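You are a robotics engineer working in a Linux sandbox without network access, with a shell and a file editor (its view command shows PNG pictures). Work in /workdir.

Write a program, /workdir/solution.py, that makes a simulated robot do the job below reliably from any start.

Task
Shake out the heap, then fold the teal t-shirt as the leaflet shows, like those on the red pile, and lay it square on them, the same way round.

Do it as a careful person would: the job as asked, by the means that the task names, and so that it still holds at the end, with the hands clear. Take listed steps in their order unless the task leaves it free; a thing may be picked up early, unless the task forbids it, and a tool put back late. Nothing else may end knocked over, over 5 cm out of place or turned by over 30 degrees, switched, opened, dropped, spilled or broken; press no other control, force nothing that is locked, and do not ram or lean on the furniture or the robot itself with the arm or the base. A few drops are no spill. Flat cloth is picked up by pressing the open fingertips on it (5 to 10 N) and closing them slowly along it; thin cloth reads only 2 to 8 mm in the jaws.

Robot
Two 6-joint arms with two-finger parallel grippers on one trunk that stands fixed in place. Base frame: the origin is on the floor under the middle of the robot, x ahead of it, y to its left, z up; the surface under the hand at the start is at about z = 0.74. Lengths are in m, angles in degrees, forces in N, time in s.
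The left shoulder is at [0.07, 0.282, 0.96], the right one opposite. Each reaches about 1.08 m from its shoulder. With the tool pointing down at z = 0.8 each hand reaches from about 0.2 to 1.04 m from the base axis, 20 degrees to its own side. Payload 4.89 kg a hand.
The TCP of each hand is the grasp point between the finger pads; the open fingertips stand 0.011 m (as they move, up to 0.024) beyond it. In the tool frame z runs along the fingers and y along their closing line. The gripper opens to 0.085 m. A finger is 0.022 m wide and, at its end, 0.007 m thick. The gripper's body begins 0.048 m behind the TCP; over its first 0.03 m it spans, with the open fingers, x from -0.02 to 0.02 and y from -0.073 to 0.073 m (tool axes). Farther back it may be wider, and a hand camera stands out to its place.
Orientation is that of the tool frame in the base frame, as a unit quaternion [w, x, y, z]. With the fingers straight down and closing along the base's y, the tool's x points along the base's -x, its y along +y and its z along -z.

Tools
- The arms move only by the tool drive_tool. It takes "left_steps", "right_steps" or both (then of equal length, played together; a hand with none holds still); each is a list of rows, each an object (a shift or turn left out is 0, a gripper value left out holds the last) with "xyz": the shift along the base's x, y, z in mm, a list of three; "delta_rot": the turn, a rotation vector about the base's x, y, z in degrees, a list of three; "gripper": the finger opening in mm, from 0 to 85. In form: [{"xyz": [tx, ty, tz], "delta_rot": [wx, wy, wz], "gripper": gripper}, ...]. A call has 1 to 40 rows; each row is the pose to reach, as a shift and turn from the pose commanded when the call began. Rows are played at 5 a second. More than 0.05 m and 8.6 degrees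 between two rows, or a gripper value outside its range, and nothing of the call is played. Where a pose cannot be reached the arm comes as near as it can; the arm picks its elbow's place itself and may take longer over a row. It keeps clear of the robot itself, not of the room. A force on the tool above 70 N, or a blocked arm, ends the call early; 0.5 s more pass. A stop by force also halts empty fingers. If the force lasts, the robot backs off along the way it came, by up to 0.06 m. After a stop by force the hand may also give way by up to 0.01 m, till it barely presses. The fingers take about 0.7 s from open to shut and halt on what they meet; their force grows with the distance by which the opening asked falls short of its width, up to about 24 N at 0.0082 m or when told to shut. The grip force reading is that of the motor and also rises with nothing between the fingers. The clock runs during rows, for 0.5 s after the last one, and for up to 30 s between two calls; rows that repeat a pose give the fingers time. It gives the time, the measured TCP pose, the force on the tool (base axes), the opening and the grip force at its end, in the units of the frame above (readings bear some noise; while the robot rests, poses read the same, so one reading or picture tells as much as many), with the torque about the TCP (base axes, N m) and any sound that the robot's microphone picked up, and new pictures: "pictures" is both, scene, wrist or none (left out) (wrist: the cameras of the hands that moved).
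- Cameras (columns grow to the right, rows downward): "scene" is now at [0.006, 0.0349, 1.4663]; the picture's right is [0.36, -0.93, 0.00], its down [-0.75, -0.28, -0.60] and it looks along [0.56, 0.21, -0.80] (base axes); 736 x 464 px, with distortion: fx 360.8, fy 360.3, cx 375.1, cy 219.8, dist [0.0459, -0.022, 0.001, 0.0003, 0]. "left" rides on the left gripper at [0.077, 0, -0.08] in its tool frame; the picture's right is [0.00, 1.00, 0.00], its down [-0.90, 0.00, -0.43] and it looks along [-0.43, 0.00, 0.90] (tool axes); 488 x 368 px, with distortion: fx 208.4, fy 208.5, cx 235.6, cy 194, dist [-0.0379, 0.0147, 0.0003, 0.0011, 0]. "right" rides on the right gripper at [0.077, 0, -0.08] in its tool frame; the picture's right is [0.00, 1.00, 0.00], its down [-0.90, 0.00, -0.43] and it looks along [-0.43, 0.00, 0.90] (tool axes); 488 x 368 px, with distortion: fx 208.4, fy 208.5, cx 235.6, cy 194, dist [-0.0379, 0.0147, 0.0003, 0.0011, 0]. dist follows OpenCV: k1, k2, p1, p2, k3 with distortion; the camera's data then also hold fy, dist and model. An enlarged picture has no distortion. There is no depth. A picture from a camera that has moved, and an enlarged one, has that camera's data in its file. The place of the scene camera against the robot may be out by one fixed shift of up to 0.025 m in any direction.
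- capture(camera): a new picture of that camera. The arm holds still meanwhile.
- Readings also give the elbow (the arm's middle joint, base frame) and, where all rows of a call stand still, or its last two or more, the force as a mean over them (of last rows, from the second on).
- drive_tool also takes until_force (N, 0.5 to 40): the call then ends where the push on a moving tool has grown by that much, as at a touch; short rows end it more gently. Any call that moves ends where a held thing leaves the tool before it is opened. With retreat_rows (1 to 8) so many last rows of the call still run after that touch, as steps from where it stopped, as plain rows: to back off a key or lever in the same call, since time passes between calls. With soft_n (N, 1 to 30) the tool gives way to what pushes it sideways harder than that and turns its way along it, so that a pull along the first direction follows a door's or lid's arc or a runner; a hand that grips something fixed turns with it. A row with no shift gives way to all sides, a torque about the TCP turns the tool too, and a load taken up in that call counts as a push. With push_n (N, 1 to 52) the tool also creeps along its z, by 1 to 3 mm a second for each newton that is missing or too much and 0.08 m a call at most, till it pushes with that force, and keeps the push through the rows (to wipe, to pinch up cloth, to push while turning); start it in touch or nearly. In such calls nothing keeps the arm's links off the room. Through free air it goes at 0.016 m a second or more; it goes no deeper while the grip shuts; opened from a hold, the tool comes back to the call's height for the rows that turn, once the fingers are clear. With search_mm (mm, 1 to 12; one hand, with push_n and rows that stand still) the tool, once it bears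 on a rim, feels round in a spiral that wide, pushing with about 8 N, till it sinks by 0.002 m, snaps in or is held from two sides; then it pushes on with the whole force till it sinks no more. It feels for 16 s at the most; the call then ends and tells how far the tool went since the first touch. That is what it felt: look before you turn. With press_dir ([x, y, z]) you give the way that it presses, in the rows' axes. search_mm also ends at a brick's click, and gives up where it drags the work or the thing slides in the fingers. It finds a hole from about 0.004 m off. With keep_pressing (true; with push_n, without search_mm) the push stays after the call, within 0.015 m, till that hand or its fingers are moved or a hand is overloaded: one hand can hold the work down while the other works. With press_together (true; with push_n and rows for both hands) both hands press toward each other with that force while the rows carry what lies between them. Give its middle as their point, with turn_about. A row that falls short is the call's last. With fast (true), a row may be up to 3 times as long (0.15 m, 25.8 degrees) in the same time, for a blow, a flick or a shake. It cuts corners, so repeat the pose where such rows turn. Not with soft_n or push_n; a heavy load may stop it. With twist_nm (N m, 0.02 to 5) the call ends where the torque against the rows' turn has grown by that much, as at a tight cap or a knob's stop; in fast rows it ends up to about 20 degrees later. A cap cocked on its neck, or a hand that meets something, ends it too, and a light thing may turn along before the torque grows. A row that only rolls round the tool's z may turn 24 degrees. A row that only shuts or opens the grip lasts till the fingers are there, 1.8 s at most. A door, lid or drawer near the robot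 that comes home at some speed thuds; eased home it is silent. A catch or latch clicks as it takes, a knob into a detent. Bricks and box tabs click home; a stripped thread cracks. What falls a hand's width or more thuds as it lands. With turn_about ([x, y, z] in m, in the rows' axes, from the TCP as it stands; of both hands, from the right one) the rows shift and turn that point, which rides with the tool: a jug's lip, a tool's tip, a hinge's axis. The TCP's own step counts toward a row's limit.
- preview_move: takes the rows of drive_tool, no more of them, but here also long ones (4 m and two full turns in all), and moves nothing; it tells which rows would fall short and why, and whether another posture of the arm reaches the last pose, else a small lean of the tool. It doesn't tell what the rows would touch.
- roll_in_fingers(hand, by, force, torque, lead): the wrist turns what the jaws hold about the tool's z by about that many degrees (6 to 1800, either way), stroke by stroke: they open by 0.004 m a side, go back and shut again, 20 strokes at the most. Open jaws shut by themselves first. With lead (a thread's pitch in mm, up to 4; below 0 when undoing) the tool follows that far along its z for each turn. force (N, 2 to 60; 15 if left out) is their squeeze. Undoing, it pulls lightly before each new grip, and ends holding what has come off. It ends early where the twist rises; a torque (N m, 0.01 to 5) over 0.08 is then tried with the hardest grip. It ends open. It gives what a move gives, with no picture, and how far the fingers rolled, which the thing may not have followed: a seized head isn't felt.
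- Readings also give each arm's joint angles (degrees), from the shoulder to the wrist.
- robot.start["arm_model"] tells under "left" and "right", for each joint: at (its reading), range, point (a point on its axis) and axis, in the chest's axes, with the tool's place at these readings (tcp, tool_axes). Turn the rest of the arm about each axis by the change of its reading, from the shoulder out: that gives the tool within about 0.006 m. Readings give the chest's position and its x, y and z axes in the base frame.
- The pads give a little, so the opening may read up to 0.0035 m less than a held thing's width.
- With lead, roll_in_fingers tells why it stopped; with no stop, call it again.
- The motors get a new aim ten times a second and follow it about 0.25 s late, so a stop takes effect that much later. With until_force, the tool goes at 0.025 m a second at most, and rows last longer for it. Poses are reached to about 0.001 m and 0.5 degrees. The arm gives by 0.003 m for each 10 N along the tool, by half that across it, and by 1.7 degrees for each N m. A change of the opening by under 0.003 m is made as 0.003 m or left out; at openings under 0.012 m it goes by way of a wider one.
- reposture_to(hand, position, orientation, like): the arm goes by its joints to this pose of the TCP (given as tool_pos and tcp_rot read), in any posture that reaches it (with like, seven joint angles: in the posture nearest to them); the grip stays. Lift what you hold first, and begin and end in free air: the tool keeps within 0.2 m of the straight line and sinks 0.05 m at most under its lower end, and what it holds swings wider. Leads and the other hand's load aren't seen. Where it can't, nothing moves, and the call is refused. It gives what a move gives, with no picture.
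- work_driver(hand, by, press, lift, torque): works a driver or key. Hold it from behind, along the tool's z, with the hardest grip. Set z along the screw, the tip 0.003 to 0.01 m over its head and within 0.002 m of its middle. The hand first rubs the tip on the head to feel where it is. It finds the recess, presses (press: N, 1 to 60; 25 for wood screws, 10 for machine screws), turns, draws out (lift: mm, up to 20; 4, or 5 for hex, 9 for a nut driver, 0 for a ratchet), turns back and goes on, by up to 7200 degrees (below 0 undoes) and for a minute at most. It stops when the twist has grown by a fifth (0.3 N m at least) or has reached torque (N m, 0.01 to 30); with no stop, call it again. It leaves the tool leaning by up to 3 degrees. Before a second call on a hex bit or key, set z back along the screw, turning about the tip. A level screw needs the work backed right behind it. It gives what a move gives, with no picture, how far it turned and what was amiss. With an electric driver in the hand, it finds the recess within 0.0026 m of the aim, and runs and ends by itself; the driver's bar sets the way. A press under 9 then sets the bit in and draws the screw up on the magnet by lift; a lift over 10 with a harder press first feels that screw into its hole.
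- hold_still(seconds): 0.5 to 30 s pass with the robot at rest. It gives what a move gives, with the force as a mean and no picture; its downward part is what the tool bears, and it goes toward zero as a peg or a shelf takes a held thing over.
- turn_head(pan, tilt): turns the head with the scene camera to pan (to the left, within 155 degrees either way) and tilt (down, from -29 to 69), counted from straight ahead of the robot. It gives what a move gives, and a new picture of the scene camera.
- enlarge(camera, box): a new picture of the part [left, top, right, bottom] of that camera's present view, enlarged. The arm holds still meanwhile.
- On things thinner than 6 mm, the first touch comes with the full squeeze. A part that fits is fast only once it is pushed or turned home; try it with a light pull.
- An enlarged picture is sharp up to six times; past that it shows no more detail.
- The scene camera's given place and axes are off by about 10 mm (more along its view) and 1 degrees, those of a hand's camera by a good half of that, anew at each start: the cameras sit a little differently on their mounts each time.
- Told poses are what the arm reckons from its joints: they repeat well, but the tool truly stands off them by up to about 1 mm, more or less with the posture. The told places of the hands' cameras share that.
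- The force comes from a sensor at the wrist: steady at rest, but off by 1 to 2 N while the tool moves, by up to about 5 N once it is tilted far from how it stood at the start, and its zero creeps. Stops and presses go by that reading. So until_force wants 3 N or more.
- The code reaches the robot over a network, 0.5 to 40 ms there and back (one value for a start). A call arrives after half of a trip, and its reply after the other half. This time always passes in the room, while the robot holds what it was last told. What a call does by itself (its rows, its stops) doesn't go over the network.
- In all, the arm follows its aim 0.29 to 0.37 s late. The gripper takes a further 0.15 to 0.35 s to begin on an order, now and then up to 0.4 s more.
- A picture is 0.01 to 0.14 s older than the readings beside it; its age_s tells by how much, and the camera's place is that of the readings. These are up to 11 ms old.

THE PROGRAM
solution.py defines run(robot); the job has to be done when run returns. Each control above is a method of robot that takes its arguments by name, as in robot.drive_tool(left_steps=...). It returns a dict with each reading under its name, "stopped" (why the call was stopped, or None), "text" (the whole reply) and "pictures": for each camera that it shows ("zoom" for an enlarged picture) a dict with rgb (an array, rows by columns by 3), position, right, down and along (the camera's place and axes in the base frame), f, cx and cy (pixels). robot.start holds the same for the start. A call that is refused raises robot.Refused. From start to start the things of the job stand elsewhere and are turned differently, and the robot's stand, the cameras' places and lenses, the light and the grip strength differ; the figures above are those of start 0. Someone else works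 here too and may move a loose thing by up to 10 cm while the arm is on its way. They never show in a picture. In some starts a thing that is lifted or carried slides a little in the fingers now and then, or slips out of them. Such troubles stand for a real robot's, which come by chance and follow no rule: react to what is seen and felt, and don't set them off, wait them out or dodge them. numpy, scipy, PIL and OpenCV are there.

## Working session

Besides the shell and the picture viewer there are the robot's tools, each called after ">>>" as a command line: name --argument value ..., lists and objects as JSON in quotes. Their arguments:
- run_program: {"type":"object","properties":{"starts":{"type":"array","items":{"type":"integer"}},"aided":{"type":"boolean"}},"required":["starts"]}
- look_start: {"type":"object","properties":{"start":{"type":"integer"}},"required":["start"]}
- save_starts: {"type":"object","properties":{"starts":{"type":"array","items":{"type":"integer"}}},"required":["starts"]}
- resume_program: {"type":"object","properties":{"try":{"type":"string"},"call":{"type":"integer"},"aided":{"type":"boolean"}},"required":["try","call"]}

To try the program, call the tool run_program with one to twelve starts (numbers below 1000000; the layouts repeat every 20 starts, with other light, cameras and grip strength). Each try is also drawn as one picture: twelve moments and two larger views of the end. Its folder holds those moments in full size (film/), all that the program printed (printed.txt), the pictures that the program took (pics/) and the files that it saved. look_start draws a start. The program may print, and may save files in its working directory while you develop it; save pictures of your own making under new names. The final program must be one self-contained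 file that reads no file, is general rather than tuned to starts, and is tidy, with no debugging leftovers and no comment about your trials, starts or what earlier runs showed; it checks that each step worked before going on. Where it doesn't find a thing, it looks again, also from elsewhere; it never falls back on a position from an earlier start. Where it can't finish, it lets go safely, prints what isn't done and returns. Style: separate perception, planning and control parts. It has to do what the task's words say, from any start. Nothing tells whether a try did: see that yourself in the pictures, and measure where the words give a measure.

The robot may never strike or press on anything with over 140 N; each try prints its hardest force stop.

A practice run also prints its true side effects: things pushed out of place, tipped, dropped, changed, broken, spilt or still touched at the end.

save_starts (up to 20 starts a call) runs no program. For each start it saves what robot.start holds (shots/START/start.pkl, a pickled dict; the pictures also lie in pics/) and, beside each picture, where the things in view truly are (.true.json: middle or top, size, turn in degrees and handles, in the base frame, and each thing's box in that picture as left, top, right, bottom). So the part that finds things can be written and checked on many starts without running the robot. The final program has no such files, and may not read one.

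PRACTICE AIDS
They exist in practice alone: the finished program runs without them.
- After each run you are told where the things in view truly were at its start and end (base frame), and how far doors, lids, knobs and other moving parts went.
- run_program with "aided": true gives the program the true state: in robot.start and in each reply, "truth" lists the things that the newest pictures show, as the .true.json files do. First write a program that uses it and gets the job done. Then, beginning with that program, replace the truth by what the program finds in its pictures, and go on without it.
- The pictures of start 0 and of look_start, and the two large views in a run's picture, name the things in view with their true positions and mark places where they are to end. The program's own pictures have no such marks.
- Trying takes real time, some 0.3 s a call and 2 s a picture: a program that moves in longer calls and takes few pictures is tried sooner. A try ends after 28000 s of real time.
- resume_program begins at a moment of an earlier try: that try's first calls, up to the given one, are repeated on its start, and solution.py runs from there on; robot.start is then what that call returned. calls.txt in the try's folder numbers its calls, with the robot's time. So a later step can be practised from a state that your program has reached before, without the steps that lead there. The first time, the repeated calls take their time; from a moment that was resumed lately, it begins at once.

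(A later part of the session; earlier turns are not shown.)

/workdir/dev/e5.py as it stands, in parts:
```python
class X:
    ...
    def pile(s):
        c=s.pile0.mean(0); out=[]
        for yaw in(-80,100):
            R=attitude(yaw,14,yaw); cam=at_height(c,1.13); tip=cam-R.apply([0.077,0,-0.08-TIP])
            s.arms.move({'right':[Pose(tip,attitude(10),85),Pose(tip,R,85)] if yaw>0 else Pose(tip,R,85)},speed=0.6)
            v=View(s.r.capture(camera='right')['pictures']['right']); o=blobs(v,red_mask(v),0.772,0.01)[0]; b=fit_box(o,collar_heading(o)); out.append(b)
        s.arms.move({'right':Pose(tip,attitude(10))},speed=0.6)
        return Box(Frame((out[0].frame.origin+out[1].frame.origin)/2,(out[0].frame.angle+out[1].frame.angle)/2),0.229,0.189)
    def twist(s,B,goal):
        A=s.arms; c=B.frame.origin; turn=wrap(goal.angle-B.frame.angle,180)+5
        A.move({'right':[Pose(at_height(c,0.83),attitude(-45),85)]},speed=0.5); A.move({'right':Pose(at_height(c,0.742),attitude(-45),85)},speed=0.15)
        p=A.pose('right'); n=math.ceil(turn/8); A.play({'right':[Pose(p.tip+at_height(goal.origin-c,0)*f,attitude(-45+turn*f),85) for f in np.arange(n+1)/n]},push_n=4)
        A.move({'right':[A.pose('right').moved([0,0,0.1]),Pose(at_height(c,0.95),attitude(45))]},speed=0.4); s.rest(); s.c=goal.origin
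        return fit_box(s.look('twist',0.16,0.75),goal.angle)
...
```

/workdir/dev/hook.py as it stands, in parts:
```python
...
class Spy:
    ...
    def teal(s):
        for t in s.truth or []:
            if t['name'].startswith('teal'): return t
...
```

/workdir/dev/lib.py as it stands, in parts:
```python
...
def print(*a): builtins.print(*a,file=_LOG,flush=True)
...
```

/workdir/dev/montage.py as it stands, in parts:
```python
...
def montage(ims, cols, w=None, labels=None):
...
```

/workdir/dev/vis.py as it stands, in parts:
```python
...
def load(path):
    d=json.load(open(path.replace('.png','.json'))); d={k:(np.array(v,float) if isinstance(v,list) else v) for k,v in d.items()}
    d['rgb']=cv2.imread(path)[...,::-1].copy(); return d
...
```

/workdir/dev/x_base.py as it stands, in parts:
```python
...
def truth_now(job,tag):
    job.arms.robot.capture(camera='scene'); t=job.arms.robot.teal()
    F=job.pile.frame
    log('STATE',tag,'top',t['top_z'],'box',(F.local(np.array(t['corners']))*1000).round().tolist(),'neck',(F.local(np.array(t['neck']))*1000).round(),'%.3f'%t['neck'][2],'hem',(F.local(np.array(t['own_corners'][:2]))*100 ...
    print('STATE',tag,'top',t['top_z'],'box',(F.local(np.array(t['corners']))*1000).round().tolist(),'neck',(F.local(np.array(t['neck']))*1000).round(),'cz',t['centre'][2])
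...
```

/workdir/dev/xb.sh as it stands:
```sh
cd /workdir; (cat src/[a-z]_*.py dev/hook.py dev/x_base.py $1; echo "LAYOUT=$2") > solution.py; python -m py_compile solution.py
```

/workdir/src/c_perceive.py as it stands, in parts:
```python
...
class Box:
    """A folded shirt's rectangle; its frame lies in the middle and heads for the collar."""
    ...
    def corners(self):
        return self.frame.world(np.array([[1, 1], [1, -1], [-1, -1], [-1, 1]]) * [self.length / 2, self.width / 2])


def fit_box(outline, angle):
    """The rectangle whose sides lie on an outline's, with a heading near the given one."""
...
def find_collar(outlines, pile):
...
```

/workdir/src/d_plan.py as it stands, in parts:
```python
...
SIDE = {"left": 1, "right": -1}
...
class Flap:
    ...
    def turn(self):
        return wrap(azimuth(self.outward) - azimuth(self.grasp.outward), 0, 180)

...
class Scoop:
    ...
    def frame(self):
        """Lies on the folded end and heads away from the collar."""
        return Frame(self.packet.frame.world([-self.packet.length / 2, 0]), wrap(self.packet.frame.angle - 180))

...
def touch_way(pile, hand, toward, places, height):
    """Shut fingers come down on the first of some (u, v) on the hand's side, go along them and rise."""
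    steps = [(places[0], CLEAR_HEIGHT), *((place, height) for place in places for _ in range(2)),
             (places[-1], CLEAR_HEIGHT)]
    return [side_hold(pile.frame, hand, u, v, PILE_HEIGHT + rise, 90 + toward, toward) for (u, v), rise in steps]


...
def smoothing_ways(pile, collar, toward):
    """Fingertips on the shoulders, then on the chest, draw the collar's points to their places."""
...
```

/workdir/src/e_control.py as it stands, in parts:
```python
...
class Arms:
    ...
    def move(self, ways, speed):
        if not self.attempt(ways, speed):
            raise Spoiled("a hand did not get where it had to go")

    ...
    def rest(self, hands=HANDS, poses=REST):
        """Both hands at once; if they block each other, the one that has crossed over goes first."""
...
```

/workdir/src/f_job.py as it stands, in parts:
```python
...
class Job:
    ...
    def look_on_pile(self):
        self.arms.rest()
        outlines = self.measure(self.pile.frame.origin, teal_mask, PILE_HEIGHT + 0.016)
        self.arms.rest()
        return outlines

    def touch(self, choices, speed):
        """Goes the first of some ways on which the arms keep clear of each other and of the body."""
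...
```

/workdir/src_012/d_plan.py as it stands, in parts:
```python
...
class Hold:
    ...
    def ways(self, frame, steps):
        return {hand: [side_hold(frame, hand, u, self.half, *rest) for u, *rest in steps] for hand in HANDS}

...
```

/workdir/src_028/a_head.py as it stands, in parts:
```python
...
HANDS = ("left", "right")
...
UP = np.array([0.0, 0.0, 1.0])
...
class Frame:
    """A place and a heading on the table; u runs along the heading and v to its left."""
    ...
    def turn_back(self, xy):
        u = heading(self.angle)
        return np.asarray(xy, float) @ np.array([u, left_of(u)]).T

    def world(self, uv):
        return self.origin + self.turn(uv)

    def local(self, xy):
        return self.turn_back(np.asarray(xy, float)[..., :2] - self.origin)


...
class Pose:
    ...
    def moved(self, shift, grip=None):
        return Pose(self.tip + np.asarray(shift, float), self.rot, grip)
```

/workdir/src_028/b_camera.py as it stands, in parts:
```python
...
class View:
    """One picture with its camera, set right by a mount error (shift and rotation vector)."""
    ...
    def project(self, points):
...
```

```bash
cd /workdir; python dev/flow.py 030 202,209,218,211,215,207,213; for s in 203 206 208 210 213 216 202 209 218 211 215 207; do echo == $s; grep -E 'POINTS|FINAL|ONPILE (endhead)|^!! (step|turn)|TOUCH|LAY' runs/030_start$s/log.txt | cut -c1-200; grep -E 'leant|out of reach' runs/030_start$s/log.txt | cut -c1-300; done
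```

```text
202 ENDS@11 corn@55 corn@73 HEM@100 ([] 15 T[1]) fold_side@134 ([] 17) fold_side@141 ([1] 15) fold_side@162 ([1,-1] 13) fold_hem@183 stroke_hem@209 (pk 0.235x0.181 beyond 0.008 crease 0.038 True) stroke_hem@215 (pk 0.231x0.182 beyond 0.012 crease 0.005 True) swing_round@222 (pk 0.236x0.183 beyond 0.011 crease 0.013 True) (pk 0.236x0.183 beyond 0.011 crease 0.013 True) scoop_up@238 inspect@363 <<it is off the pile's edges>> let_go@371 ENDS@373 corn@419 corn@437 HEM@462 end@481

209 ENDS@11 corn@61 HEM@76 ([] 13) fold_side@104 ([1] 12) fold_side@126 ([1,-1] 17) fold_hem@145 stroke_hem@172 (pk 0.246x0.180 beyond 0.004 crease 0.003 True) swing_round@178 (pk 0.250x0.181 beyond 0.004 crease 0.007 True) (pk 0.250x0.181 beyond 0.005 crease 0.006 True) scoop_up@196 inspect@303 <<it is off the pile's edges>> let_go@313 ENDS@316 corn@371 corn@389 HEM@415 ([] 10 T[-1]) fold_side@450 ([1] 9 T[-1]) fold_side@471 draw_right@471 end@480

218 ENDS@10 corn@58 HEM@74 ([] 19 T[1,-1]) SLEEVES@106 corn@106 ([] 22 T[1,-1]) HEM@134 ([] 12 T[1,-1]) fold_side@164 ([] 12 T[-1]) fold_side@171 ([1] 12 T[-1]) fold_side@192 draw_right@192 ([1] 13 T[-1]) fold_side@202 ([1] 13 T[-1]) fold_side@209 ([1,-1] 11) fold_hem@231 stroke_hem@249 (pk 0.236x0.177 beyond 0.006 crease 0.001 True) swing_round@255 (pk 0.240x0.177 beyond 0.006 crease 0.001 True) (pk 0.240x0.177 beyond 0.006 crease 0.001 True) scoop_up@273 inspect@381 <<it is off the pile's edges and its size is not the p>> let_go@390 ENDS@391 corn@444 corn@461 end@481

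211 ENDS@12 corn@59 HEM@76 ([] 12 T[-1]) fold_side@107 ([1] 10 T[-1]) fold_side@130 draw_right@130 ([1] 13) fold_side@141 ([1,-1] 11) fold_hem@164 stroke_hem@181 (pk 0.240x0.176 beyond 0.004 crease 0.000 True) swing_round@186 (pk 0.247x0.176 beyond 0.004 crease 0.001 True) (pk 0.247x0.175 beyond 0.004 crease 0.001 True) scoop_up@203 inspect@287 end@298

215 ENDS@13 corn@59 HEM@76 ([] 16 T[1]) fold_side@112 ([] 16) fold_side@119 ([1] 10) fold_side@142 draw_right@142 ([1] 11) fold_side@151 ([1,-1] 10) fold_hem@173 stroke_hem@190 (pk 0.241x0.176 beyond 0.004 crease 0.002 True) swing_round@197 (pk 0.246x0.174 beyond 0.007 crease 0.005 True) (pk 0.246x0.174 beyond 0.007 crease 0.005 True) scoop_up@216 inspect@290 end@299

207 ENDS@11 corn@55 HEMC@71 HEM@71 SLEEVES@107 corn@107 ([] 31 T[1]) HEMC@130 HEM@130 ([] 20 T[1]) SLEEVES@162 corn@162 HEM@188 ([] 15) fold_side@221 ([1] 13) fold_side@242 ([1,-1] 8) fold_hem@261 stroke_hem@278 (pk 0.248x0.181 beyond 0.006 crease 0.000 True) swing_round@284 (pk 0.252x0.182 beyond 0.006 crease 0.000 True) (pk 0.251x0.182 beyond 0.006 crease 0.000 True) scoop_up@299 inspect@375 end@384

213 ([] 7) fold_side@13 ([-1] 6) fold_side@36 ([-1,1] 5) fold_hem@57 stroke_hem@72 (pk 0.227x0.182 beyond 0.002 crease 0.000 True) swing_round@79 (pk 0.238x0.183 beyond 0.004 crease 0.000 True) (pk 0.239x0.183 beyond 0.003 crease 0.000 True) scoop_up@100 inspect@222 end@232

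== 203
  LAY u 0.025 toward 65
  POINTS [ 16. -31. 102.  85.] EXT [-106.  102.  -95.   98.]
  TOUCH 0.12 True calls 3
  POINTS [ 44. -44. 110.  89.] EXT [-103.  110.  -97.   99.]
  TOUCH 0.22 True calls 7
  ONPILE endhead box [[-104.0, -91.0], [99.0, -85.0], [97.0, 87.0], [-93.0, 94.0]] neck [102.  -1.] hem [[82.0, 28.0], [81.0, -40.0]] top 0.808
  POINTS [ 48. -53. 110.  95.] EXT [-105.  110.  -98.   97.]
  FINAL off 5 size 212x189 ang -0.2 out 5 []
== 206
  LAY u 0.015 toward 45
  POINTS [ 35. -20. 107.  86.] EXT [-112.  107.  -90.   99.]
  TOUCH 0.12 True calls 3
  POINTS [ 18. -41. 110.  85.] EXT [-109.  110.  -91.   99.]
  TOUCH 0.12 True calls 3
  POINTS [ 39. -46. 109.  92.] EXT [-109.  109.  -90.  100.]
  TOUCH 0.22 True calls 7
  ONPILE endhead box [[-104.0, 98.0], [-107.0, -90.0], [92.0, -84.0], [77.0, 100.0]] neck [98.  2.] hem [[84.0, 36.0], [86.0, -34.0]] top 0.808
  POINTS [ 41. -51. 107.  93.] EXT [-112.  107.  -92.   98.]
  FINAL off 7 size 215x183 ang 1.2 out 5 []
== 208
  LAY u 0.015 toward 75
  POINTS [ 13. -38. 102.  84.] EXT [-111.  102. -102.   91.]
  TOUCH 0.12 True calls 3
  POINTS [ 36. -47. 108.  92.] EXT [-107.  108. -102.   92.]
  TOUCH 0.22 True calls 6
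  ONPILE endhead box [[-106.0, 86.0], [-101.0, -102.0], [92.0, -97.0], [84.0, 90.0]] neck [101.  -7.] hem [[75.0, 26.0], [87.0, -60.0]] top 0.811
  POINTS [ 41. -56. 110.  94.] EXT [-108.  110. -105.   88.]
  FINAL off 12 size 212x189 ang -0.8 out 4 []
== 210
  LAY u 0.015 toward 55
  POINTS [ 37. -22. 104.  87.] EXT [-114.  104.  -95.   99.]
  TOUCH 0.12 True calls 3
  POINTS [ 41. -46. 107.  93.] EXT [-110.  107.  -96.   99.]
  TOUCH 0.22 True calls 7
  ONPILE endhead box [[-110.0, -92.0], [92.0, -85.0], [75.0, 98.0], [-104.0, 96.0]] neck [96. -1.] hem [[76.0, 34.0], [72.0, -23.0]] top 0.808
  POINTS [ 45. -50. 107.  93.] EXT [-113.  107.  -97.   99.]
  FINAL off 5 size 216x192 ang 0.0 out 2 []
== 213
  LAY u 0.015 toward 55
  POINTS [ 44. -17.  97.  74.] EXT [-109.   97.  -90.   99.]
  TOUCH 0.12 True calls 3
  POINTS [ 35. -35.  99.  75.] EXT [-107.   99.  -92.   99.]
  TOUCH 0.12 True calls 3
  POINTS [ 39. -39. 103.  77.] EXT [-106.  103.  -92.   99.]
  TOUCH 0.12 True calls 3
  POINTS [ 42. -40. 105.  77.] EXT [-106.  105.  -92.   99.]
  TOUCH 0.12 True calls 3
  TOUCH 0.22 True calls 6
  ONPILE endhead box [[-110.0, 98.0], [-110.0, -91.0], [98.0, -80.0], [97.0, 85.0]] neck [89. -3.] hem [[79.0, 48.0], [81.0, -32.0]] top 0.809
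  POINTS [ 46. -41. 108.  86.] EXT [-107.  108.  -94.   98.]
  FINAL off 7 size 210x187 ang 1.0 out 3 []
== 216
  LAY u 0.015 toward 55
  POINTS [ 26. -38. 108.  90.] EXT [-109.  108.  -99.   99.]
  TOUCH 0.12 True calls 3
  POINTS [ 46. -50. 114. 101.] EXT [-107.  114. -102.  100.]
  TOUCH 0.22 True calls 6
  ONPILE endhead box [[-100.0, 92.0], [-102.0, -95.0], [83.0, -108.0], [98.0, 83.0]] neck [106.  -5.] hem [[87.0, 37.0], [94.0, -54.0]] top 0.809
  POINTS [ 45. -57. 115. 102.] EXT [-106.  115. -105.   94.]
  FINAL off 10 size 217x193 ang -0.8 out 4 []
== 202
  LAY u 0.015 toward 75
  POINTS [ 57. -53.  93.  81.] EXT [-118.   93.  -85.  106.]
  TOUCH 0.12 True calls 3
  POINTS [ 52. -51.  95.  80.] EXT [-118.   95.  -85.  107.]
  TOUCH 0.12 True calls 3
  POINTS [ 52. -51.  98.  81.] EXT [-118.   98.  -85.  106.]
  TOUCH 0.12 True calls 3
  POINTS [ 53. -53.  99.  82.] EXT [-118.   99.  -85.  107.]
  TOUCH 0.12 True calls 3
  TOUCH 0.22 True calls 5
  ONPILE endhead box [[-110.0, 110.0], [-122.0, -64.0], [86.0, -74.0], [92.0, 89.0]] neck [96.  8.] hem [[84.0, 60.0], [47.0, -54.0]] top 0.811
  POINTS [ 55. -41. 101.  87.] EXT [-120.  101.  -87.  106.]
  FINAL off 23 size 210x180 ang -5.2 out 3 ["it is off the pile's edges"]
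!! turn it is off the pile's edges
!! step it is off the pile's edges
== 209
  LAY u 0.015 toward 75
  POINTS [ 32. -36. 112.  77.] EXT [-109.  112.  -97.   93.]
  TOUCH 0.12 True calls 3
  POINTS [ 38. -30. 113.  82.] EXT [-108.  113.  -99.   93.]
  TOUCH 0.12 True calls 3
  POINTS [ 47. -35. 118.  91.] EXT [-108.  118. -101.   93.]
  TOUCH 0.12 True calls 3
  POINTS [ 46. -42. 118.  93.] EXT [-108.  118. -104.   92.]
  TOUCH 0.22 True calls 5
  ONPILE endhead box [[-100.0, -100.0], [98.0, -94.0], [109.0, 56.0], [-107.0, 79.0]] neck [95. -9.] hem [[70.0, 13.0], [76.0, -83.0]] top 0.813
  POINTS [ 36. -56. 114.  92.] EXT [-112.  114. -115.   81.]
  FINAL off 19 size 222x190 ang 0.0 out 5 ["it is off the pile's edges"]
!! turn it is off the pile's edges
!! step it is off the pile's edges
== 218
  LAY u 0.025 toward 45
  POINTS [ 55. -30.  88.  75.] EXT [-100.   88.  -93.   82.]
  TOUCH 0.12 True calls 3
  POINTS [ 49. -19.  95.  75.] EXT [-99.  95. -93.  83.]
  TOUCH 0.12 True calls 3
  POINTS [ 23. -32.  99.  75.] EXT [-97.  99. -94.  83.]
  TOUCH 0.12 True calls 3
  POINTS [ 42. -43. 106.  89.] EXT [-96. 106. -94.  83.]
  TOUCH 0.22 True calls 11
  ONPILE endhead box [[-95.0, -100.0], [101.0, -75.0], [99.0, 75.0], [-101.0, 85.0]] neck [101.  -4.] hem [[79.0, 37.0], [76.0, -33.0]] top 0.809
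  POINTS [ 44. -46. 107.  91.] EXT [-96. 107. -96.  82.]
  FINAL off 18 size 198x173 ang 2.2 out 2 ["it is off the pile's edges", "its size is not the pile's"]
!! turn it is off the pile's edges and its size is not the pile's
!! step it is off the pile's edges and its size is not the pile's
== 211
  LAY u 0.015 toward 55
  POINTS [ 16. -13. 101.  85.] EXT [-113.  101.  -96.   89.]
  TOUCH 0.12 True calls 3
  POINTS [ 33. -42. 114.  95.] EXT [-110.  114.  -97.   89.]
  TOUCH 0.12 True calls 3
  POINTS [ 37. -47. 116.  97.] EXT [-110.  116.  -97.   89.]
  TOUCH 0.22 True calls 6
  ONPILE endhead box [[-111.0, -96.0], [97.0, -89.0], [105.0, 65.0], [-102.0, 81.0]] neck [105. -13.] hem [[69.0, 11.0], [62.0, -50.0]] top 0.81
  POINTS [ 38. -54. 115.  98.] EXT [-113.  115.  -99.   88.]
  FINAL off 10 size 223x183 ang -2.2 out 3 []
== 215
  LAY u 0.015 toward 75
  POINTS [ 15. -32. 100.  79.] EXT [-113.  100.  -93.  101.]
  TOUCH 0.12 True calls 3
  POINTS [ 41. -48. 115.  90.] EXT [-112.  115.  -95.  102.]
  TOUCH 0.22 True calls 5
  ONPILE endhead box [[-115.0, -76.0], [89.0, -95.0], [106.0, 82.0], [-103.0, 100.0]] neck [106.  -6.] hem [[65.0, 38.0], [64.0, -50.0]] top 0.81
  POINTS [ 44. -54. 116.  98.] EXT [-114.  116.  -98.  100.]
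  FINAL off 12 size 222x182 ang -5.0 out 3 []
== 207
  LAY u 0.015 toward 75
  POINTS [ 26. -14. 114.  92.] EXT [-111.  114.  -93.  103.]
  TOUCH 0.12 True calls 3
  POINTS [ 45. -38. 117. 100.] EXT [-108.  117.  -94.  102.]
  TOUCH 0.22 True calls 4
  ONPILE endhead box [[-102.0, -88.0], [97.0, -94.0], [99.0, 94.0], [-106.0, 99.0]] neck [110.  -1.] hem [[80.0, 45.0], [62.0, -68.0]] top 0.809
  POINTS [ 51. -48. 118. 108.] EXT [-109.  118.  -95.  100.]
  FINAL off 8 size 224x192 ang 0.5 out 2 []
```

```bash
cd /workdir; cat dev/x1.py dev/x2.py dev/x3.py; grep -h STATE runs/02[4-7]*/log.txt | cut -c1-230; for s in 202 209 218; do grep -E 'ONPILE|PILE Box|Hold\(' runs/030_start$s/log.txt | cut -c1-220; done; python - <<'E'
import sys,glob,cv2
sys.path.insert(0,'dev'); from montage import montage
fs=[]
for s in (202,209,218):
    d=f'runs/030_start{s}/'; tw=sorted(glob.glob(d+'s*twist.jpg'))[-1]; e=sorted(glob.glob(d+'s*_end.jpg')); fs+=[tw,sorted(glob.glob(d+'s*hanging.jpg'))[0],e[0],e[-2],e[-1]]
cv2.imwrite('v/a.png',montage([cv2.imread(f) for f in fs],5,380,[f[14:] for f in fs]))
E
```

```text
def old_smooth(job,points):
    ways = smoothing_ways(job.pile, points)
    job.arms.move({hand: [way[0].moved(0.04 * UP, 0), way[0]] for hand, way in ways.items()}, 0.4)
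    job.arms.move(ways, 0.1); job.arms.rest()
def pat(job,spots,low=0.012):
    F=job.pile.frame
    for u,v in spots:
        P=lambda h:{hand:side_hold(F,hand,u,v,PILE_HEIGHT+h,180,90) for hand in HANDS}
        job.arms.move(P(0.06),0.4); job.arms.move(P(low),0.08); log('  pat',u,v,job.arms.reading['left_ft_force'],job.arms.reading['right_ft_force'])
        job.arms.move(P(0.06),0.1)
    job.arms.rest()
def experiment(job):
    truth_now(job,'laid'); oblique(job,'laid'); stereo(job,'0laid'); job.arms.rest()
    old_smooth(job,0.7*COLLAR_POINTS)
    truth_now(job,'smoothed'); oblique(job,'smoothed'); stereo(job,'1smoothed'); job.arms.rest()
    pat(job,[(u,0.07) for u in(-0.09,-0.05,-0.01,0.03,0.07)],0.010)
    truth_now(job,'patted'); oblique(job,'patted'); stereo(job,'2patted'); job.arms.rest()
def pts(job):
    outlines = job.measure(job.pile.frame.origin, teal_mask, PILE_HEIGHT + 0.016); job.arms.rest()
    p=np.mean([collar_points(outline, job.pile.frame) for outline in outlines], 0)
    ext=np.mean([[job.pile.frame.local(o).min(0),job.pile.frame.local(o).max(0)] for o in outlines],0).T.ravel()*1000
    print('  points',(p*1000).round(),'ext',ext.round()); return p
def old_smooth(job,points):
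    ways = smoothing_ways(job.pile, points)
    job.arms.move({hand: [way[0].moved(0.04 * UP, 0), way[0]] for hand, way in ways.items()}, 0.4)
    job.arms.move(ways, 0.1); job.arms.rest()
def through(job,places,speed=0.2):
    F=job.pile.frame
    ways={hand:[side_hold(F,hand,u,v,PILE_HEIGHT+h,180,90) for u,v,h in places] for hand in HANDS}
    job.arms.move({hand: [way[0].moved(0.04 * UP, 0), way[0]] for hand, way in ways.items()}, 0.4)
    job.arms.move(ways, speed); job.arms.rest()
def pat(job,spots,low):
    through(job,[(u,v,h) for u,v in spots for h in(0.045,low,low,0.045)])
def experiment(job):
    for _ in range(2):
        p=pts(job); old_smooth(job,p)
    pts(job); truth_now(job,'smoothed'); stereo(job,'1smoothed'); job.arms.rest()
    pat(job,[(u,v) for v in(0.025,0.07) for u in(-0.09,-0.05,-0.01,0.03,0.07)],0.009)
    truth_now(job,'patted'); stereo(job,'2patted'); job.arms.rest()
    through(job,[(0.05,0.04,0.045),(0.05,0.04,0.018),(0.12,0.05,0.012),(0.13,0.05,0.045)],0.1)
    truth_now(job,'stroked'); oblique(job,'stroked'); stereo(job,'3stroked'); job.arms.rest(); pts(job)
def pts(job):
    outlines = job.measure(job.pile.frame.origin, teal_mask, PILE_HEIGHT + 0.016); job.arms.rest()
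    p=np.mean([collar_points(outline, job.pile.frame) for outline in outlines], 0)
    ext=np.mean([[job.pile.frame.local(o).min(0),job.pile.frame.local(o).max(0)] for o in outlines],0).T.ravel()*1000
    print('  points',(p*1000).round(),'ext',ext.round()); return p
def old_smooth(job,points):
    ways = smoothing_ways(job.pile, points)
    job.arms.move({hand: [way[0].moved(0.04 * UP, 0), way[0]] for hand, way in ways.items()}, 0.4)
    job.arms.move(ways, 0.1); job.arms.rest()
def through(job,places,speed=0.2):
    F=job.pile.frame
    ways={hand:[side_hold(F,hand,u,v,PILE_HEIGHT+h,180,90) for u,v,h in places] for hand in HANDS}
    job.arms.move({hand: [way[0].moved(0.04 * UP, 0), way[0]] for hand, way in ways.items()}, 0.4)
    job.arms.move(ways, speed); job.arms.rest()
def pat(job,spots,low):
    through(job,[(u,v,h) for u,v in spots for h in(0.045,low,low,0.045)])

def draw(job,points,du):
    ways = {hand: [] for hand in HANDS}
    for hand, point, goal in zip(HANDS, points, COLLAR_POINTS):
        start = np.clip(SIDE[hand] * point + 0.015, 0.04, 0.07)
        travel = np.clip(SIDE[hand] * (goal - point), -0.025, 0.025)
        for u, share in SMOOTHING:
            end = start + share * travel; e=u+du*(u>0.05)
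            ways[hand] += [side_hold(job.pile.frame, hand, uu, v, PILE_HEIGHT + SMOOTHING_HEIGHT -0.004*(u>0.05) + rise, 180, 90)
                           for uu, v, rise in ((u,start, 0.045), (u,start, 0), (u,start, 0), (e,end, 0), (e,end, 0), (e,end, 0.045))]
    job.arms.move({hand: [way[0].moved(0.04 * UP, 0), way[0]] for hand, way in ways.items()}, 0.4)
    job.arms.move(ways, 0.1); job.arms.rest()
def experiment(job):
    draw(job,np.array([0.008,-0.051]),0.0); p=pts(job); truth_now(job,'1')
    draw(job,p,0.012); p=pts(job); truth_now(job,'2')
    pat(job,[(u,v) for v in(0.025,0.07) for u in(-0.09,-0.04,0.01,0.06)]+[(0.09,0.045)],0.008)
    truth_now(job,'patted')
    for k in range(3):
        job.arms.robot.hold_still(seconds=20); truth_now(job,'waited')
    stereo(job,'3waited'); job.arms.rest(); pts(job)
STATE laid top 0.826 box [[-107.0, -93.0], [78.0, -100.0], [78.0, 77.0], [-106.0, 94.0]] neck [ 72. -28.] 0.802 hem [[73.0, 15.0], [85.0, -33.0]] centre [-16.  -3.] 0.795
STATE smoothed top 0.819 box [[-107.0, -93.0], [78.0, -102.0], [92.0, 68.0], [-107.0, 93.0]] neck [ 83. -28.] 0.797 hem [[73.0, 17.0], [86.0, -34.0]] centre [-15.  -2.] 0.794
STATE patted top 0.816 box [[-108.0, -94.0], [79.0, -102.0], [89.0, 76.0], [-108.0, 93.0]] neck [ 85. -22.] 0.793 hem [[73.0, 18.0], [86.0, -35.0]] centre [-15.  -1.] 0.793
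STATE smoothed top 0.814 box [[-107.0, -93.0], [78.0, -102.0], [90.0, 80.0], [-107.0, 94.0]] neck [91. -4.] 0.796 hem [[74.0, 19.0], [86.0, -35.0]] centre [-14.  -0.] 0.793
STATE patted top 0.808 box [[-107.0, -93.0], [78.0, -102.0], [86.0, 88.0], [-108.0, 93.0]] neck [95. -4.] 0.796 hem [[74.0, 19.0], [86.0, -35.0]] centre [-14.  -0.] 0.792
STATE stroked top 0.809 box [[-107.0, -93.0], [78.0, -102.0], [86.0, 88.0], [-108.0, 93.0]] neck [96. -4.] 0.795 hem [[74.0, 19.0], [86.0, -35.0]] centre [-13.  -0.] 0.792
STATE 1 top 0.821 box [[-106.0, -93.0], [79.0, -101.0], [91.0, 75.0], [-107.0, 94.0]] neck [81. -4.] 0.791 hem [[74.0, 19.0], [86.0, -32.0]] centre [-14.  -0.] 0.794
STATE 2 top 0.813 box [[-106.0, -94.0], [77.0, -103.0], [90.0, 87.0], [-107.0, 93.0]] neck [98. -0.] 0.798 hem [[75.0, 19.0], [89.0, -37.0]] centre [-13.  -1.] 0.793
STATE patted top 0.809 box [[-108.0, -94.0], [78.0, -103.0], [92.0, 84.0], [-109.0, 93.0]] neck [101.  -0.] 0.794 hem [[74.0, 18.0], [87.0, -37.0]] centre [-13.  -1.] 0.792
STATE waited top 0.809 box [[-108.0, -94.0], [78.0, -103.0], [92.0, 84.0], [-109.0, 93.0]] neck [101.  -0.] 0.794 hem [[74.0, 18.0], [87.0, -37.0]] centre [-13.  -1.] 0.792
STATE waited top 0.809 box [[-108.0, -94.0], [78.0, -103.0], [92.0, 84.0], [-109.0, 93.0]] neck [101.  -0.] 0.794 hem [[74.0, 18.0], [87.0, -37.0]] centre [-13.  -1.] 0.792
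STATE waited top 0.809 box [[-108.0, -94.0], [78.0, -103.0], [92.0, 84.0], [-109.0, 93.0]] neck [101.  -0.] 0.794 hem [[74.0, 18.0], [87.0, -37.0]] centre [-13.  -1.] 0.792
   (Frame(origin=array([0.666, 0.036]), angle=np.float64(3.4499999999999886)), Hold(half=np.float64(0.07844133223756902), depth=np.float64(0.15328983457053758)))
  ONPILE laid box [[-108.0, 107.0], [-117.0, -68.0], [83.0, -75.0], [103.0, 61.0]] neck [90. 12.] hem [[85.0, 63.0], [53.0, -54.0]] top 0.822
  ONPILE slipped box [[-108.0, 108.0], [-120.0, -68.0], [89.0, -69.0], [84.0, 84.0]] neck [91. 10.] hem [[84.0, 63.0], [50.0, -54.0]] top 0.821
  ONPILE smoothed box [[-107.0, 108.0], [-120.0, -68.0], [89.0, -67.0], [92.0, 84.0]] neck [94.  8.] hem [[84.0, 59.0], [49.0, -53.0]] top 0.818
  ONPILE endhead box [[-110.0, 110.0], [-122.0, -64.0], [86.0, -74.0], [92.0, 89.0]] neck [96.  8.] hem [[84.0, 60.0], [47.0, -54.0]] top 0.811
  PILE Box(frame=Frame(origin=array([ 0.377, -0.339]), angle=10.771972179412842), length=0.218, width=0.183)
   (Frame(origin=array([0.675, 0.038]), angle=np.float64(3.9499999999999886)), Hold(half=np.float64(0.07383563878066156), depth=np.float64(0.1533491207643769)))
  ONPILE laid box [[-96.0, -82.0], [83.0, -75.0], [94.0, 61.0], [-103.0, 92.0]] neck [65. -3.] hem [[69.0, 29.0], [80.0, -69.0]] top 0.831
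  ONPILE slipped box [[-97.0, -83.0], [69.0, -98.0], [64.0, 94.0], [-103.0, 92.0]] neck [66. -3.] hem [[68.0, 24.0], [79.0, -67.0]] top 0.824
  ONPILE smoothed box [[-91.0, -90.0], [90.0, -96.0], [111.0, 67.0], [-99.0, 94.0]] neck [96.  2.] hem [[70.0, 22.0], [79.0, -73.0]] top 0.82
  ONPILE endhead box [[-100.0, -100.0], [98.0, -94.0], [109.0, 56.0], [-107.0, 79.0]] neck [95. -9.] hem [[70.0, 13.0], [76.0, -83.0]] top 0.813
  PILE Box(frame=Frame(origin=array([ 0.429, -0.468]), angle=-26.587316513061523), length=0.218, width=0.183)
   (Frame(origin=array([0.668, 0.037]), angle=np.float64(3.4499999999999886)), Hold(half=np.float64(0.06790782625604744), depth=np.float64(0.15308370107884828)))
  ONPILE laid box [[-96.0, -98.0], [89.0, -63.0], [79.0, 72.0], [-100.0, 86.0]] neck [ 74. -25.] hem [[77.0, 40.0], [76.0, -39.0]] top 0.837
  ONPILE slipped box [[-97.0, -98.0], [94.0, -56.0], [79.0, 73.0], [-101.0, 86.0]] neck [ 73. -17.] hem [[78.0, 42.0], [75.0, -29.0]] top 0.835
  ONPILE smoothed box [[-93.0, -99.0], [100.0, -76.0], [103.0, 73.0], [-99.0, 86.0]] neck [98. -6.] hem [[80.0, 40.0], [76.0, -32.0]] top 0.816
  ONPILE endhead box [[-95.0, -100.0], [101.0, -75.0], [99.0, 75.0], [-101.0, 85.0]] neck [101.  -4.] hem [[79.0, 37.0], [76.0, -33.0]] top 0.809
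  PILE Box(frame=Frame(origin=array([ 0.364, -0.372]), angle=-15.823757171630858), length=0.218, width=0.183)
```

View /workdir/v/a.png

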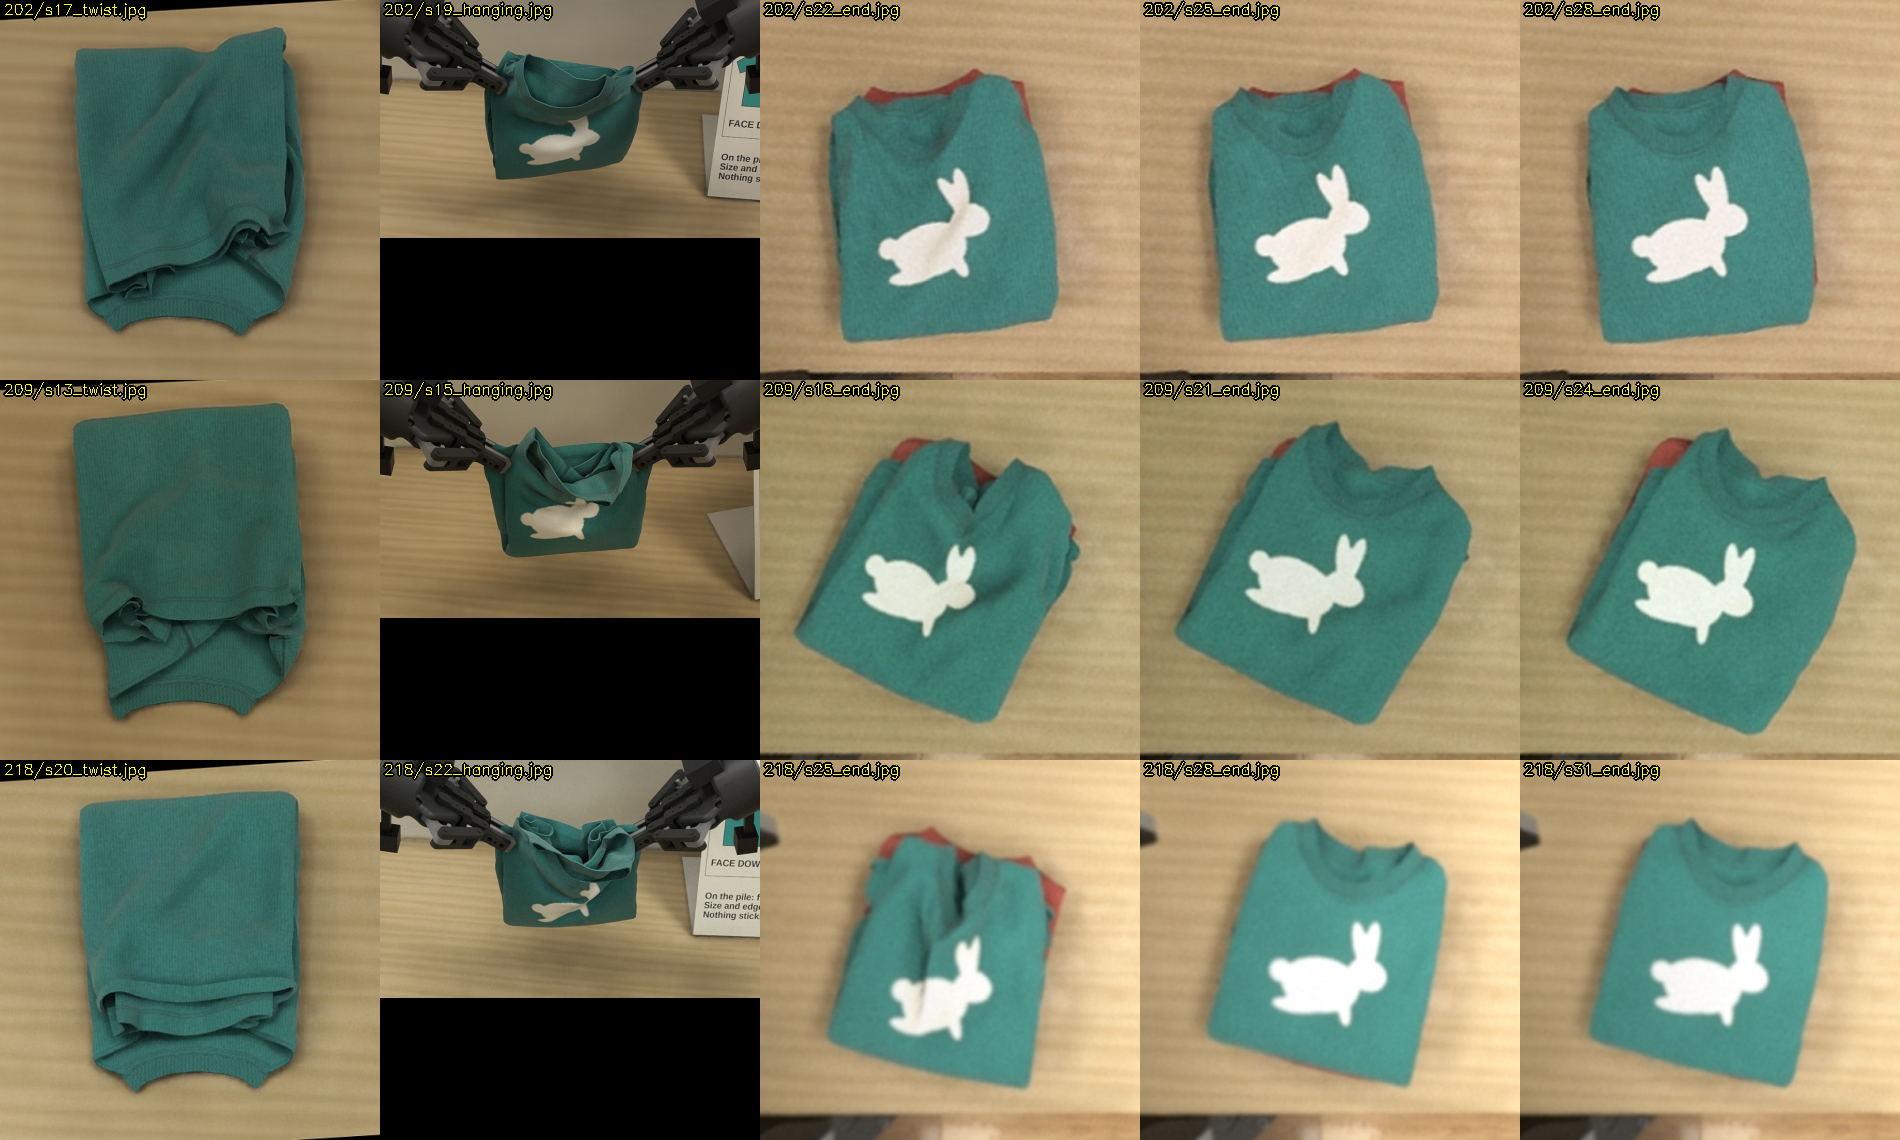

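```bash
cd /workdir; head -3 runs/027_start1001/calls.txt; wc -l runs/027_start1001/calls.txt; head -3 runs/027_start1001/log.txt | cut -c1-200; grep -n 'drive_tool' runs/023_start1001/calls.txt | sed -n 42,60p; grep -n -E '#(9[5-9]|10[0-9]) ' runs/030_start209/log.txt | head -0; grep -B1 -A9 'ONPILE smoothed' runs/030_start209/log.txt | cut -c1-250; cat > dev/x4.py <<'E'
def pts(job):
    o = job.look_on_pile(); bs=[fit_box(x,job.pile.frame.angle) for x in o]
    c=job.pile.frame.turn_back(np.mean([b.corners() for b in bs],0)-job.pile.corners())
    print('  corners off',(c*1000).round().tolist(),'collar',(np.array(list(vars(find_collar(o,job.pile)).values()))*1000).round()); return o
def push(job,tag,u,v,shift,turn=0,height=0.008):
    F=job.pile.frame; ways={}
    for hand,side in SIDE.items():
        a=np.array([u,side*v]); b=np.array([u,0])+Frame(np.zeros(2),turn).turn(a-[u,0])+shift
        ways[hand]=touch_way(job.pile,hand,90,[a*[1,side],b*[1,side]],height)
    A=job.arms
    A.move({h:[w[0].moved(0.04*UP,0),w[0]] for h,w in ways.items()},0.4)
    A.move({h:w[:3] for h,w in ways.items()},0.12); f0=[A.reading[h+'_ft_force'] for h in HANDS]
    A.move({h:w[3:5] for h,w in ways.items()},0.03); f1=[A.reading[h+'_ft_force'] for h in HANDS]
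    A.move({h:w[5:] for h,w in ways.items()},0.12)
    print(tag,u,v,shift,turn,height,'forces',f0,f1); A.rest(); truth_now(job,tag); t=job.arms.robot.teal(); print('   hem',(F.local(np.array(t['own_corners'][:2]))*1000).round().tolist()); pts(job)
def experiment(job):
    for _ in range(2):
        c=find_collar(pts(job),job.pile); job.touch([smoothing_ways(job.pile,c,90)],0.12)
    pts(job); truth_now(job,'smoothed')
    push(job,'A',-0.06,0.06,[0,0.012])
    push(job,'B',0.04,0.06,[0,0.012])
    push(job,'C',-0.01,0.06,[0,-0.012])
    push(job,'D',-0.07,0.06,[-0.010,0])
    push(job,'E',-0.01,0.06,[0,0],6)
    push(job,'F',-0.01,0.06,[0.012,0],0,0.004)
E
sh dev/xb.sh dev/x4.py 1
```

```text
1 1.2 s turn_head
2 3.4 s drive_tool
3 4.2 s drive_tool
123 runs/027_start1001/calls.txt
  #1 drive t=128.8 r=12 l[0.55, 0.29, 1.224] F[-0.4, -0.5, -1.1] o22.6 g0.1 r[0.549, -0.29, 1.225] F[-0.5, -0.2, -0.4] o21.8 g0.0
  #2 capture TRUE [[0.535, -0.499, 0.79], [0.536, -0.548, 0.794], [0.478, -0.444, 0.792], [0.457, -0.546, 0.803]] [0.525, -0.541, 0.802] top 0.826 open 0.25 box [[0.336, -0.564, 0.787], [0.515, -0.612
  #3 drive t=132.0 r=20 l[0.55, -0.456, 0.854] F[-0.4, -1.1, -1.3] o0.0 g31.2 r[0.519, -0.598, 0.854] F[-1.1, 1.4, -0.2] o0.0 g28.8
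64:64 104.9 s drive_tool
65:65 106.1 s drive_tool
66:66 107.6 s drive_tool
67:67 109.1 s drive_tool
68:68 111.3 s drive_tool
69:69 112.2 s drive_tool
70:70 115.3 s drive_tool
73:73 119.9 s drive_tool
74:74 122.5 s drive_tool
75:75 123.8 s drive_tool
76:76 126.5 s drive_tool
77:77 128.5 s drive_tool
78:78 133.6 s drive_tool
79:79 136.8 s drive_tool
80:80 139.4 s drive_tool
82:82 142.2 s drive_tool
84:84 144.1 s drive_tool
85:85 148.3 s drive_tool
86:86 153.6 s drive_tool
  #172 enlarge TRUE [[0.502, -0.48, 0.783], [0.467, -0.569, 0.787], [0.444, -0.457, 0.795], [0.397, -0.557, 0.798]] [0.516, -0.51, 0.783] top 0.82 open 0.28 box [[0.308, -0.508, 0.793], [0.467, -0.594, 0.794], [0.559, -0.458, 0.782], [0.383, -0.34, 0
  ONPILE smoothed box [[-91.0, -90.0], [90.0, -96.0], [111.0, 67.0], [-99.0, 94.0]] neck [96.  2.] hem [[70.0, 22.0], [79.0, -73.0]] top 0.82
  #173 preview right hand would fall short: row 10, 11, 12, 13 (row 10: the arm would meet the robot's body; short by 0.021 m and 3.0 degrees; another posture of the arm reaches the last pose)
  #174 preview every row is in reach
  #175 drive t=288.9 r=2792 l[0.373, -0.392, 0.854] F[-1.0, -4.3, 0.5] o0.0 g35.4 r[0.334, -0.47, 0.854] F[-0.2, 0.9, 0.7] o0.0 g35.4
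  #176 drive t=297.5 r=2873 l[0.439, -0.373, 0.807] F[-0.7, -4.9, 6.9] o0.0 g35.9 r[0.359, -0.532, 0.807] F[-2.6, 0.6, 18.4] o0.0 g35.5
  #177 drive t=303.6 r=2930 l[0.539, -0.45, 0.852] F[-1.8, -4.2, -0.2] o0.0 g34.5 r[0.481, -0.566, 0.851] F[-0.2, 0.8, -0.3] o0.0 g35.1
  TOUCH 0.22 True calls 5
> inspect
  #178 drive t=306.6 r=2933 l[0.55, 0.29, 1.224] F[-0.1, 0.4, -0.4] o0.0 g35.1 r[0.55, -0.291, 1.224] F[0.1, 0.2, -0.1] o0.0 g35.5
  #179 enlarge TRUE [[0.498, -0.488, 0.783], [0.46, -0.576, 0.787], [0.437, -0.465, 0.793], [0.389, -0.565, 0.795]] [0.51, -0.519, 0.783] top 0.813 open 0.29 box [[0.295, -0.513, 0.798], [0.475, -0.596, 0.784], [0.552, -0.467, 0.783], [0.369, -0.35, 
```

>>> resume_program --try "023_start1001" --call 77 --aided true

```text
start 1001: the program ran to its end; ended at 290 s after 92 calls; force stops 0; side effects: none; picture: runs/031_start1001/film.png
truly, at the start (base frame, m): teal t-shirt middle [0.553, -0.088, 0.742], its own corners (two of the hem, then the upper outer ends) [[0.322, -0.255, 0.742], [0.321, 0.078, 0.742], [0.667, 0.165, 0.743], [0.669, -0.34, 0.743]], the middle of its top edge [0.756, -0.087, 0.742], 100% lying open; folded red t-shirt middle [0.461, -0.497, 0.771], turned -103.0 degrees; folded red t-shirt middle [0.471, -0.498, 0.75], turned -106.0 degrees; t-shirt leaflet middle [0.868, -0.47, 0.873], turned -83.0 degrees
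truly, at the end (base frame, m): teal t-shirt middle [0.444, -0.497, 0.792], its own corners (two of the hem, then the upper outer ends) [[0.532, -0.498, 0.791], [0.535, -0.553, 0.79], [0.473, -0.448, 0.791], [0.458, -0.552, 0.796]], the middle of its top edge [0.555, -0.515, 0.785], 28% lying open
[  8. -49.  99.  76.]
  corners off [[-3.0, -12.0], [-12.0, -5.0], [-2.0, 5.0], [7.0, -2.0]] collar [ 22. -27. 105.  86.]
  corners off [[-3.0, -7.0], [-8.0, -2.0], [2.0, 4.0], [6.0, -1.0]] collar [ 41. -43. 107.  92.]
STATE smoothed top 0.813 box [[-106.0, -94.0], [79.0, -103.0], [95.0, 81.0], [-107.0, 93.0]] neck [100.  -1.] cz 0.793
A -0.06 0.06 [0, 0.012] 0 0.008 forces [[-0.6, -2.2, 4.7], [-1.5, 2.1, 10.7]] [[-1.2, -5.6, 8.1], [-3.5, -5.6, 14.8]]
STATE A top 0.81 box [[-106.0, -89.0], [78.0, -102.0], [93.0, 86.0], [-106.0, 97.0]] neck [99.  2.] cz 0.792
   hem [[73.0, 20.0], [87.0, -35.0]]
  corners off [[-4.0, -3.0], [-10.0, -0.0], [1.0, 7.0], [7.0, 4.0]] collar [ 45. -41. 106.  90.]
B 0.04 0.06 [0, 0.012] 0 0.008 forces [[0.4, -1.4, 3.5], [-1.2, 1.5, 9.8]] [[-0.8, -4.5, 6.8], [-2.7, -5.1, 13.5]]
STATE B top 0.811 box [[-105.0, -89.0], [78.0, -100.0], [93.0, 92.0], [-107.0, 98.0]] neck [99.  5.] cz 0.792
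   hem [[74.0, 21.0], [87.0, -32.0]]
  corners off [[-6.0, 1.0], [-9.0, 3.0], [3.0, 6.0], [6.0, 5.0]] collar [ 53. -38. 105.  90.]
C -0.01 0.06 [0, -0.012] 0 0.008 forces [[-1.3, -1.4, 6.5], [-0.2, 2.0, 7.7]] [[0.3, 5.1, 10.8], [1.4, 8.2, 14.4]]
STATE C top 0.81 box [[-104.0, -93.0], [78.0, -102.0], [90.0, 89.0], [-105.0, 95.0]] neck [100.   2.] cz 0.792
   hem [[74.0, 16.0], [87.0, -36.0]]
  corners off [[-5.0, -5.0], [-9.0, 0.0], [2.0, 4.0], [5.0, -1.0]] collar [ 49. -45. 106.  91.]
D -0.07 0.06 [-0.01, 0] 0 0.008 forces [[-0.6, -0.9, 4.1], [-0.4, 1.9, 9.1]] [[-3.5, 0.4, 9.4], [-4.4, 1.8, 19.1]]
STATE D top 0.809 box [[-115.0, -92.0], [71.0, -103.0], [80.0, 90.0], [-114.0, 95.0]] neck [90.  3.] cz 0.792
   hem [[66.0, 17.0], [78.0, -36.0]]
  corners off [[-16.0, -2.0], [-16.0, 2.0], [-5.0, 2.0], [-5.0, -2.0]] collar [ 52. -43.  97.  81.]
E -0.01 0.06 [0, 0] 6 0.008 forces [[-1.2, -1.1, 4.2], [-1.4, 1.7, 9.4]] [[4.4, -2.7, 8.4], [-8.1, 1.7, 15.4]]
STATE E top 0.809 box [[-114.0, -92.0], [71.0, -103.0], [79.0, 91.0], [-114.0, 95.0]] neck [90.  4.] cz 0.792
   hem [[66.0, 18.0], [79.0, -36.0]]
  corners off [[-16.0, -2.0], [-16.0, 2.0], [-6.0, 2.0], [-6.0, -2.0]] collar [ 53. -43.  97.  80.]
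F -0.01 0.06 [0.012, 0] 0 0.004 forces [[-0.7, -3.0, 11.2], [-2.4, 0.6, 20.9]] [[-9.2, -2.9, 18.9], [-17.1, -0.8, 40.5]]
STATE F top 0.81 box [[-107.0, -98.0], [77.0, -105.0], [82.0, 91.0], [-112.0, 88.0]] neck [96.  4.] cz 0.792
   hem [[69.0, 15.0], [85.0, -38.0]]
  corners off [[-13.0, -2.0], [-9.0, 2.0], [1.0, -4.0], [-3.0, -8.0]] collar [ 52. -45. 104.  86.]
```

```bash
cd /workdir; cat runs/031_start1001/printed.txt | head -3; python - <<'E'
import sys,glob,cv2,numpy as np
sys.path.insert(0,'dev'); from montage import montage; from vis import load
exec(''.join(open(f).read() for f in sorted(glob.glob('src/[a-d]_*.py'))))
pile=Box(Frame(np.array([.461,-.497]),-13),.229,.189)
fs=sorted(glob.glob('runs/031_start1001/pics/*_right.png')); print(len(fs)); ims=[]
for f in fs[-14:][1::2]:
    v=View(load(f)); uv=np.stack(np.meshgrid(np.linspace(.15,-.15,400),np.linspace(.15,-.15,400),indexing='ij'),-1); px=v.project(np.dstack([pile.frame.world(uv),np.full((400,400),.785)])).astype(np.float32)
    im=cv2.remap(v.rgb,px[...,0],px[...,1],cv2.INTER_CUBIC)[...,::-1].copy(); cv2.rectangle(im,(200-126,200-153),(200+126,200+153),(0,255,255),1); ims.append(im)
cv2.imwrite('v/a.png',montage(ims,4,400,['smoothed']+list('ABCDEF')))
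E
```

```text
  corners off [[-10.0, -12.0], [-18.0, -3.0], [-3.0, 6.0], [5.0, -3.0]] collar [  8. -49.  99.  76.]
  corners off [[-3.0, -12.0], [-12.0, -5.0], [-2.0, 5.0], [7.0, -2.0]] collar [ 22. -27. 105.  86.]
  corners off [[-3.0, -7.0], [-8.0, -2.0], [2.0, 4.0], [6.0, -1.0]] collar [ 41. -43. 107.  92.]
18
```

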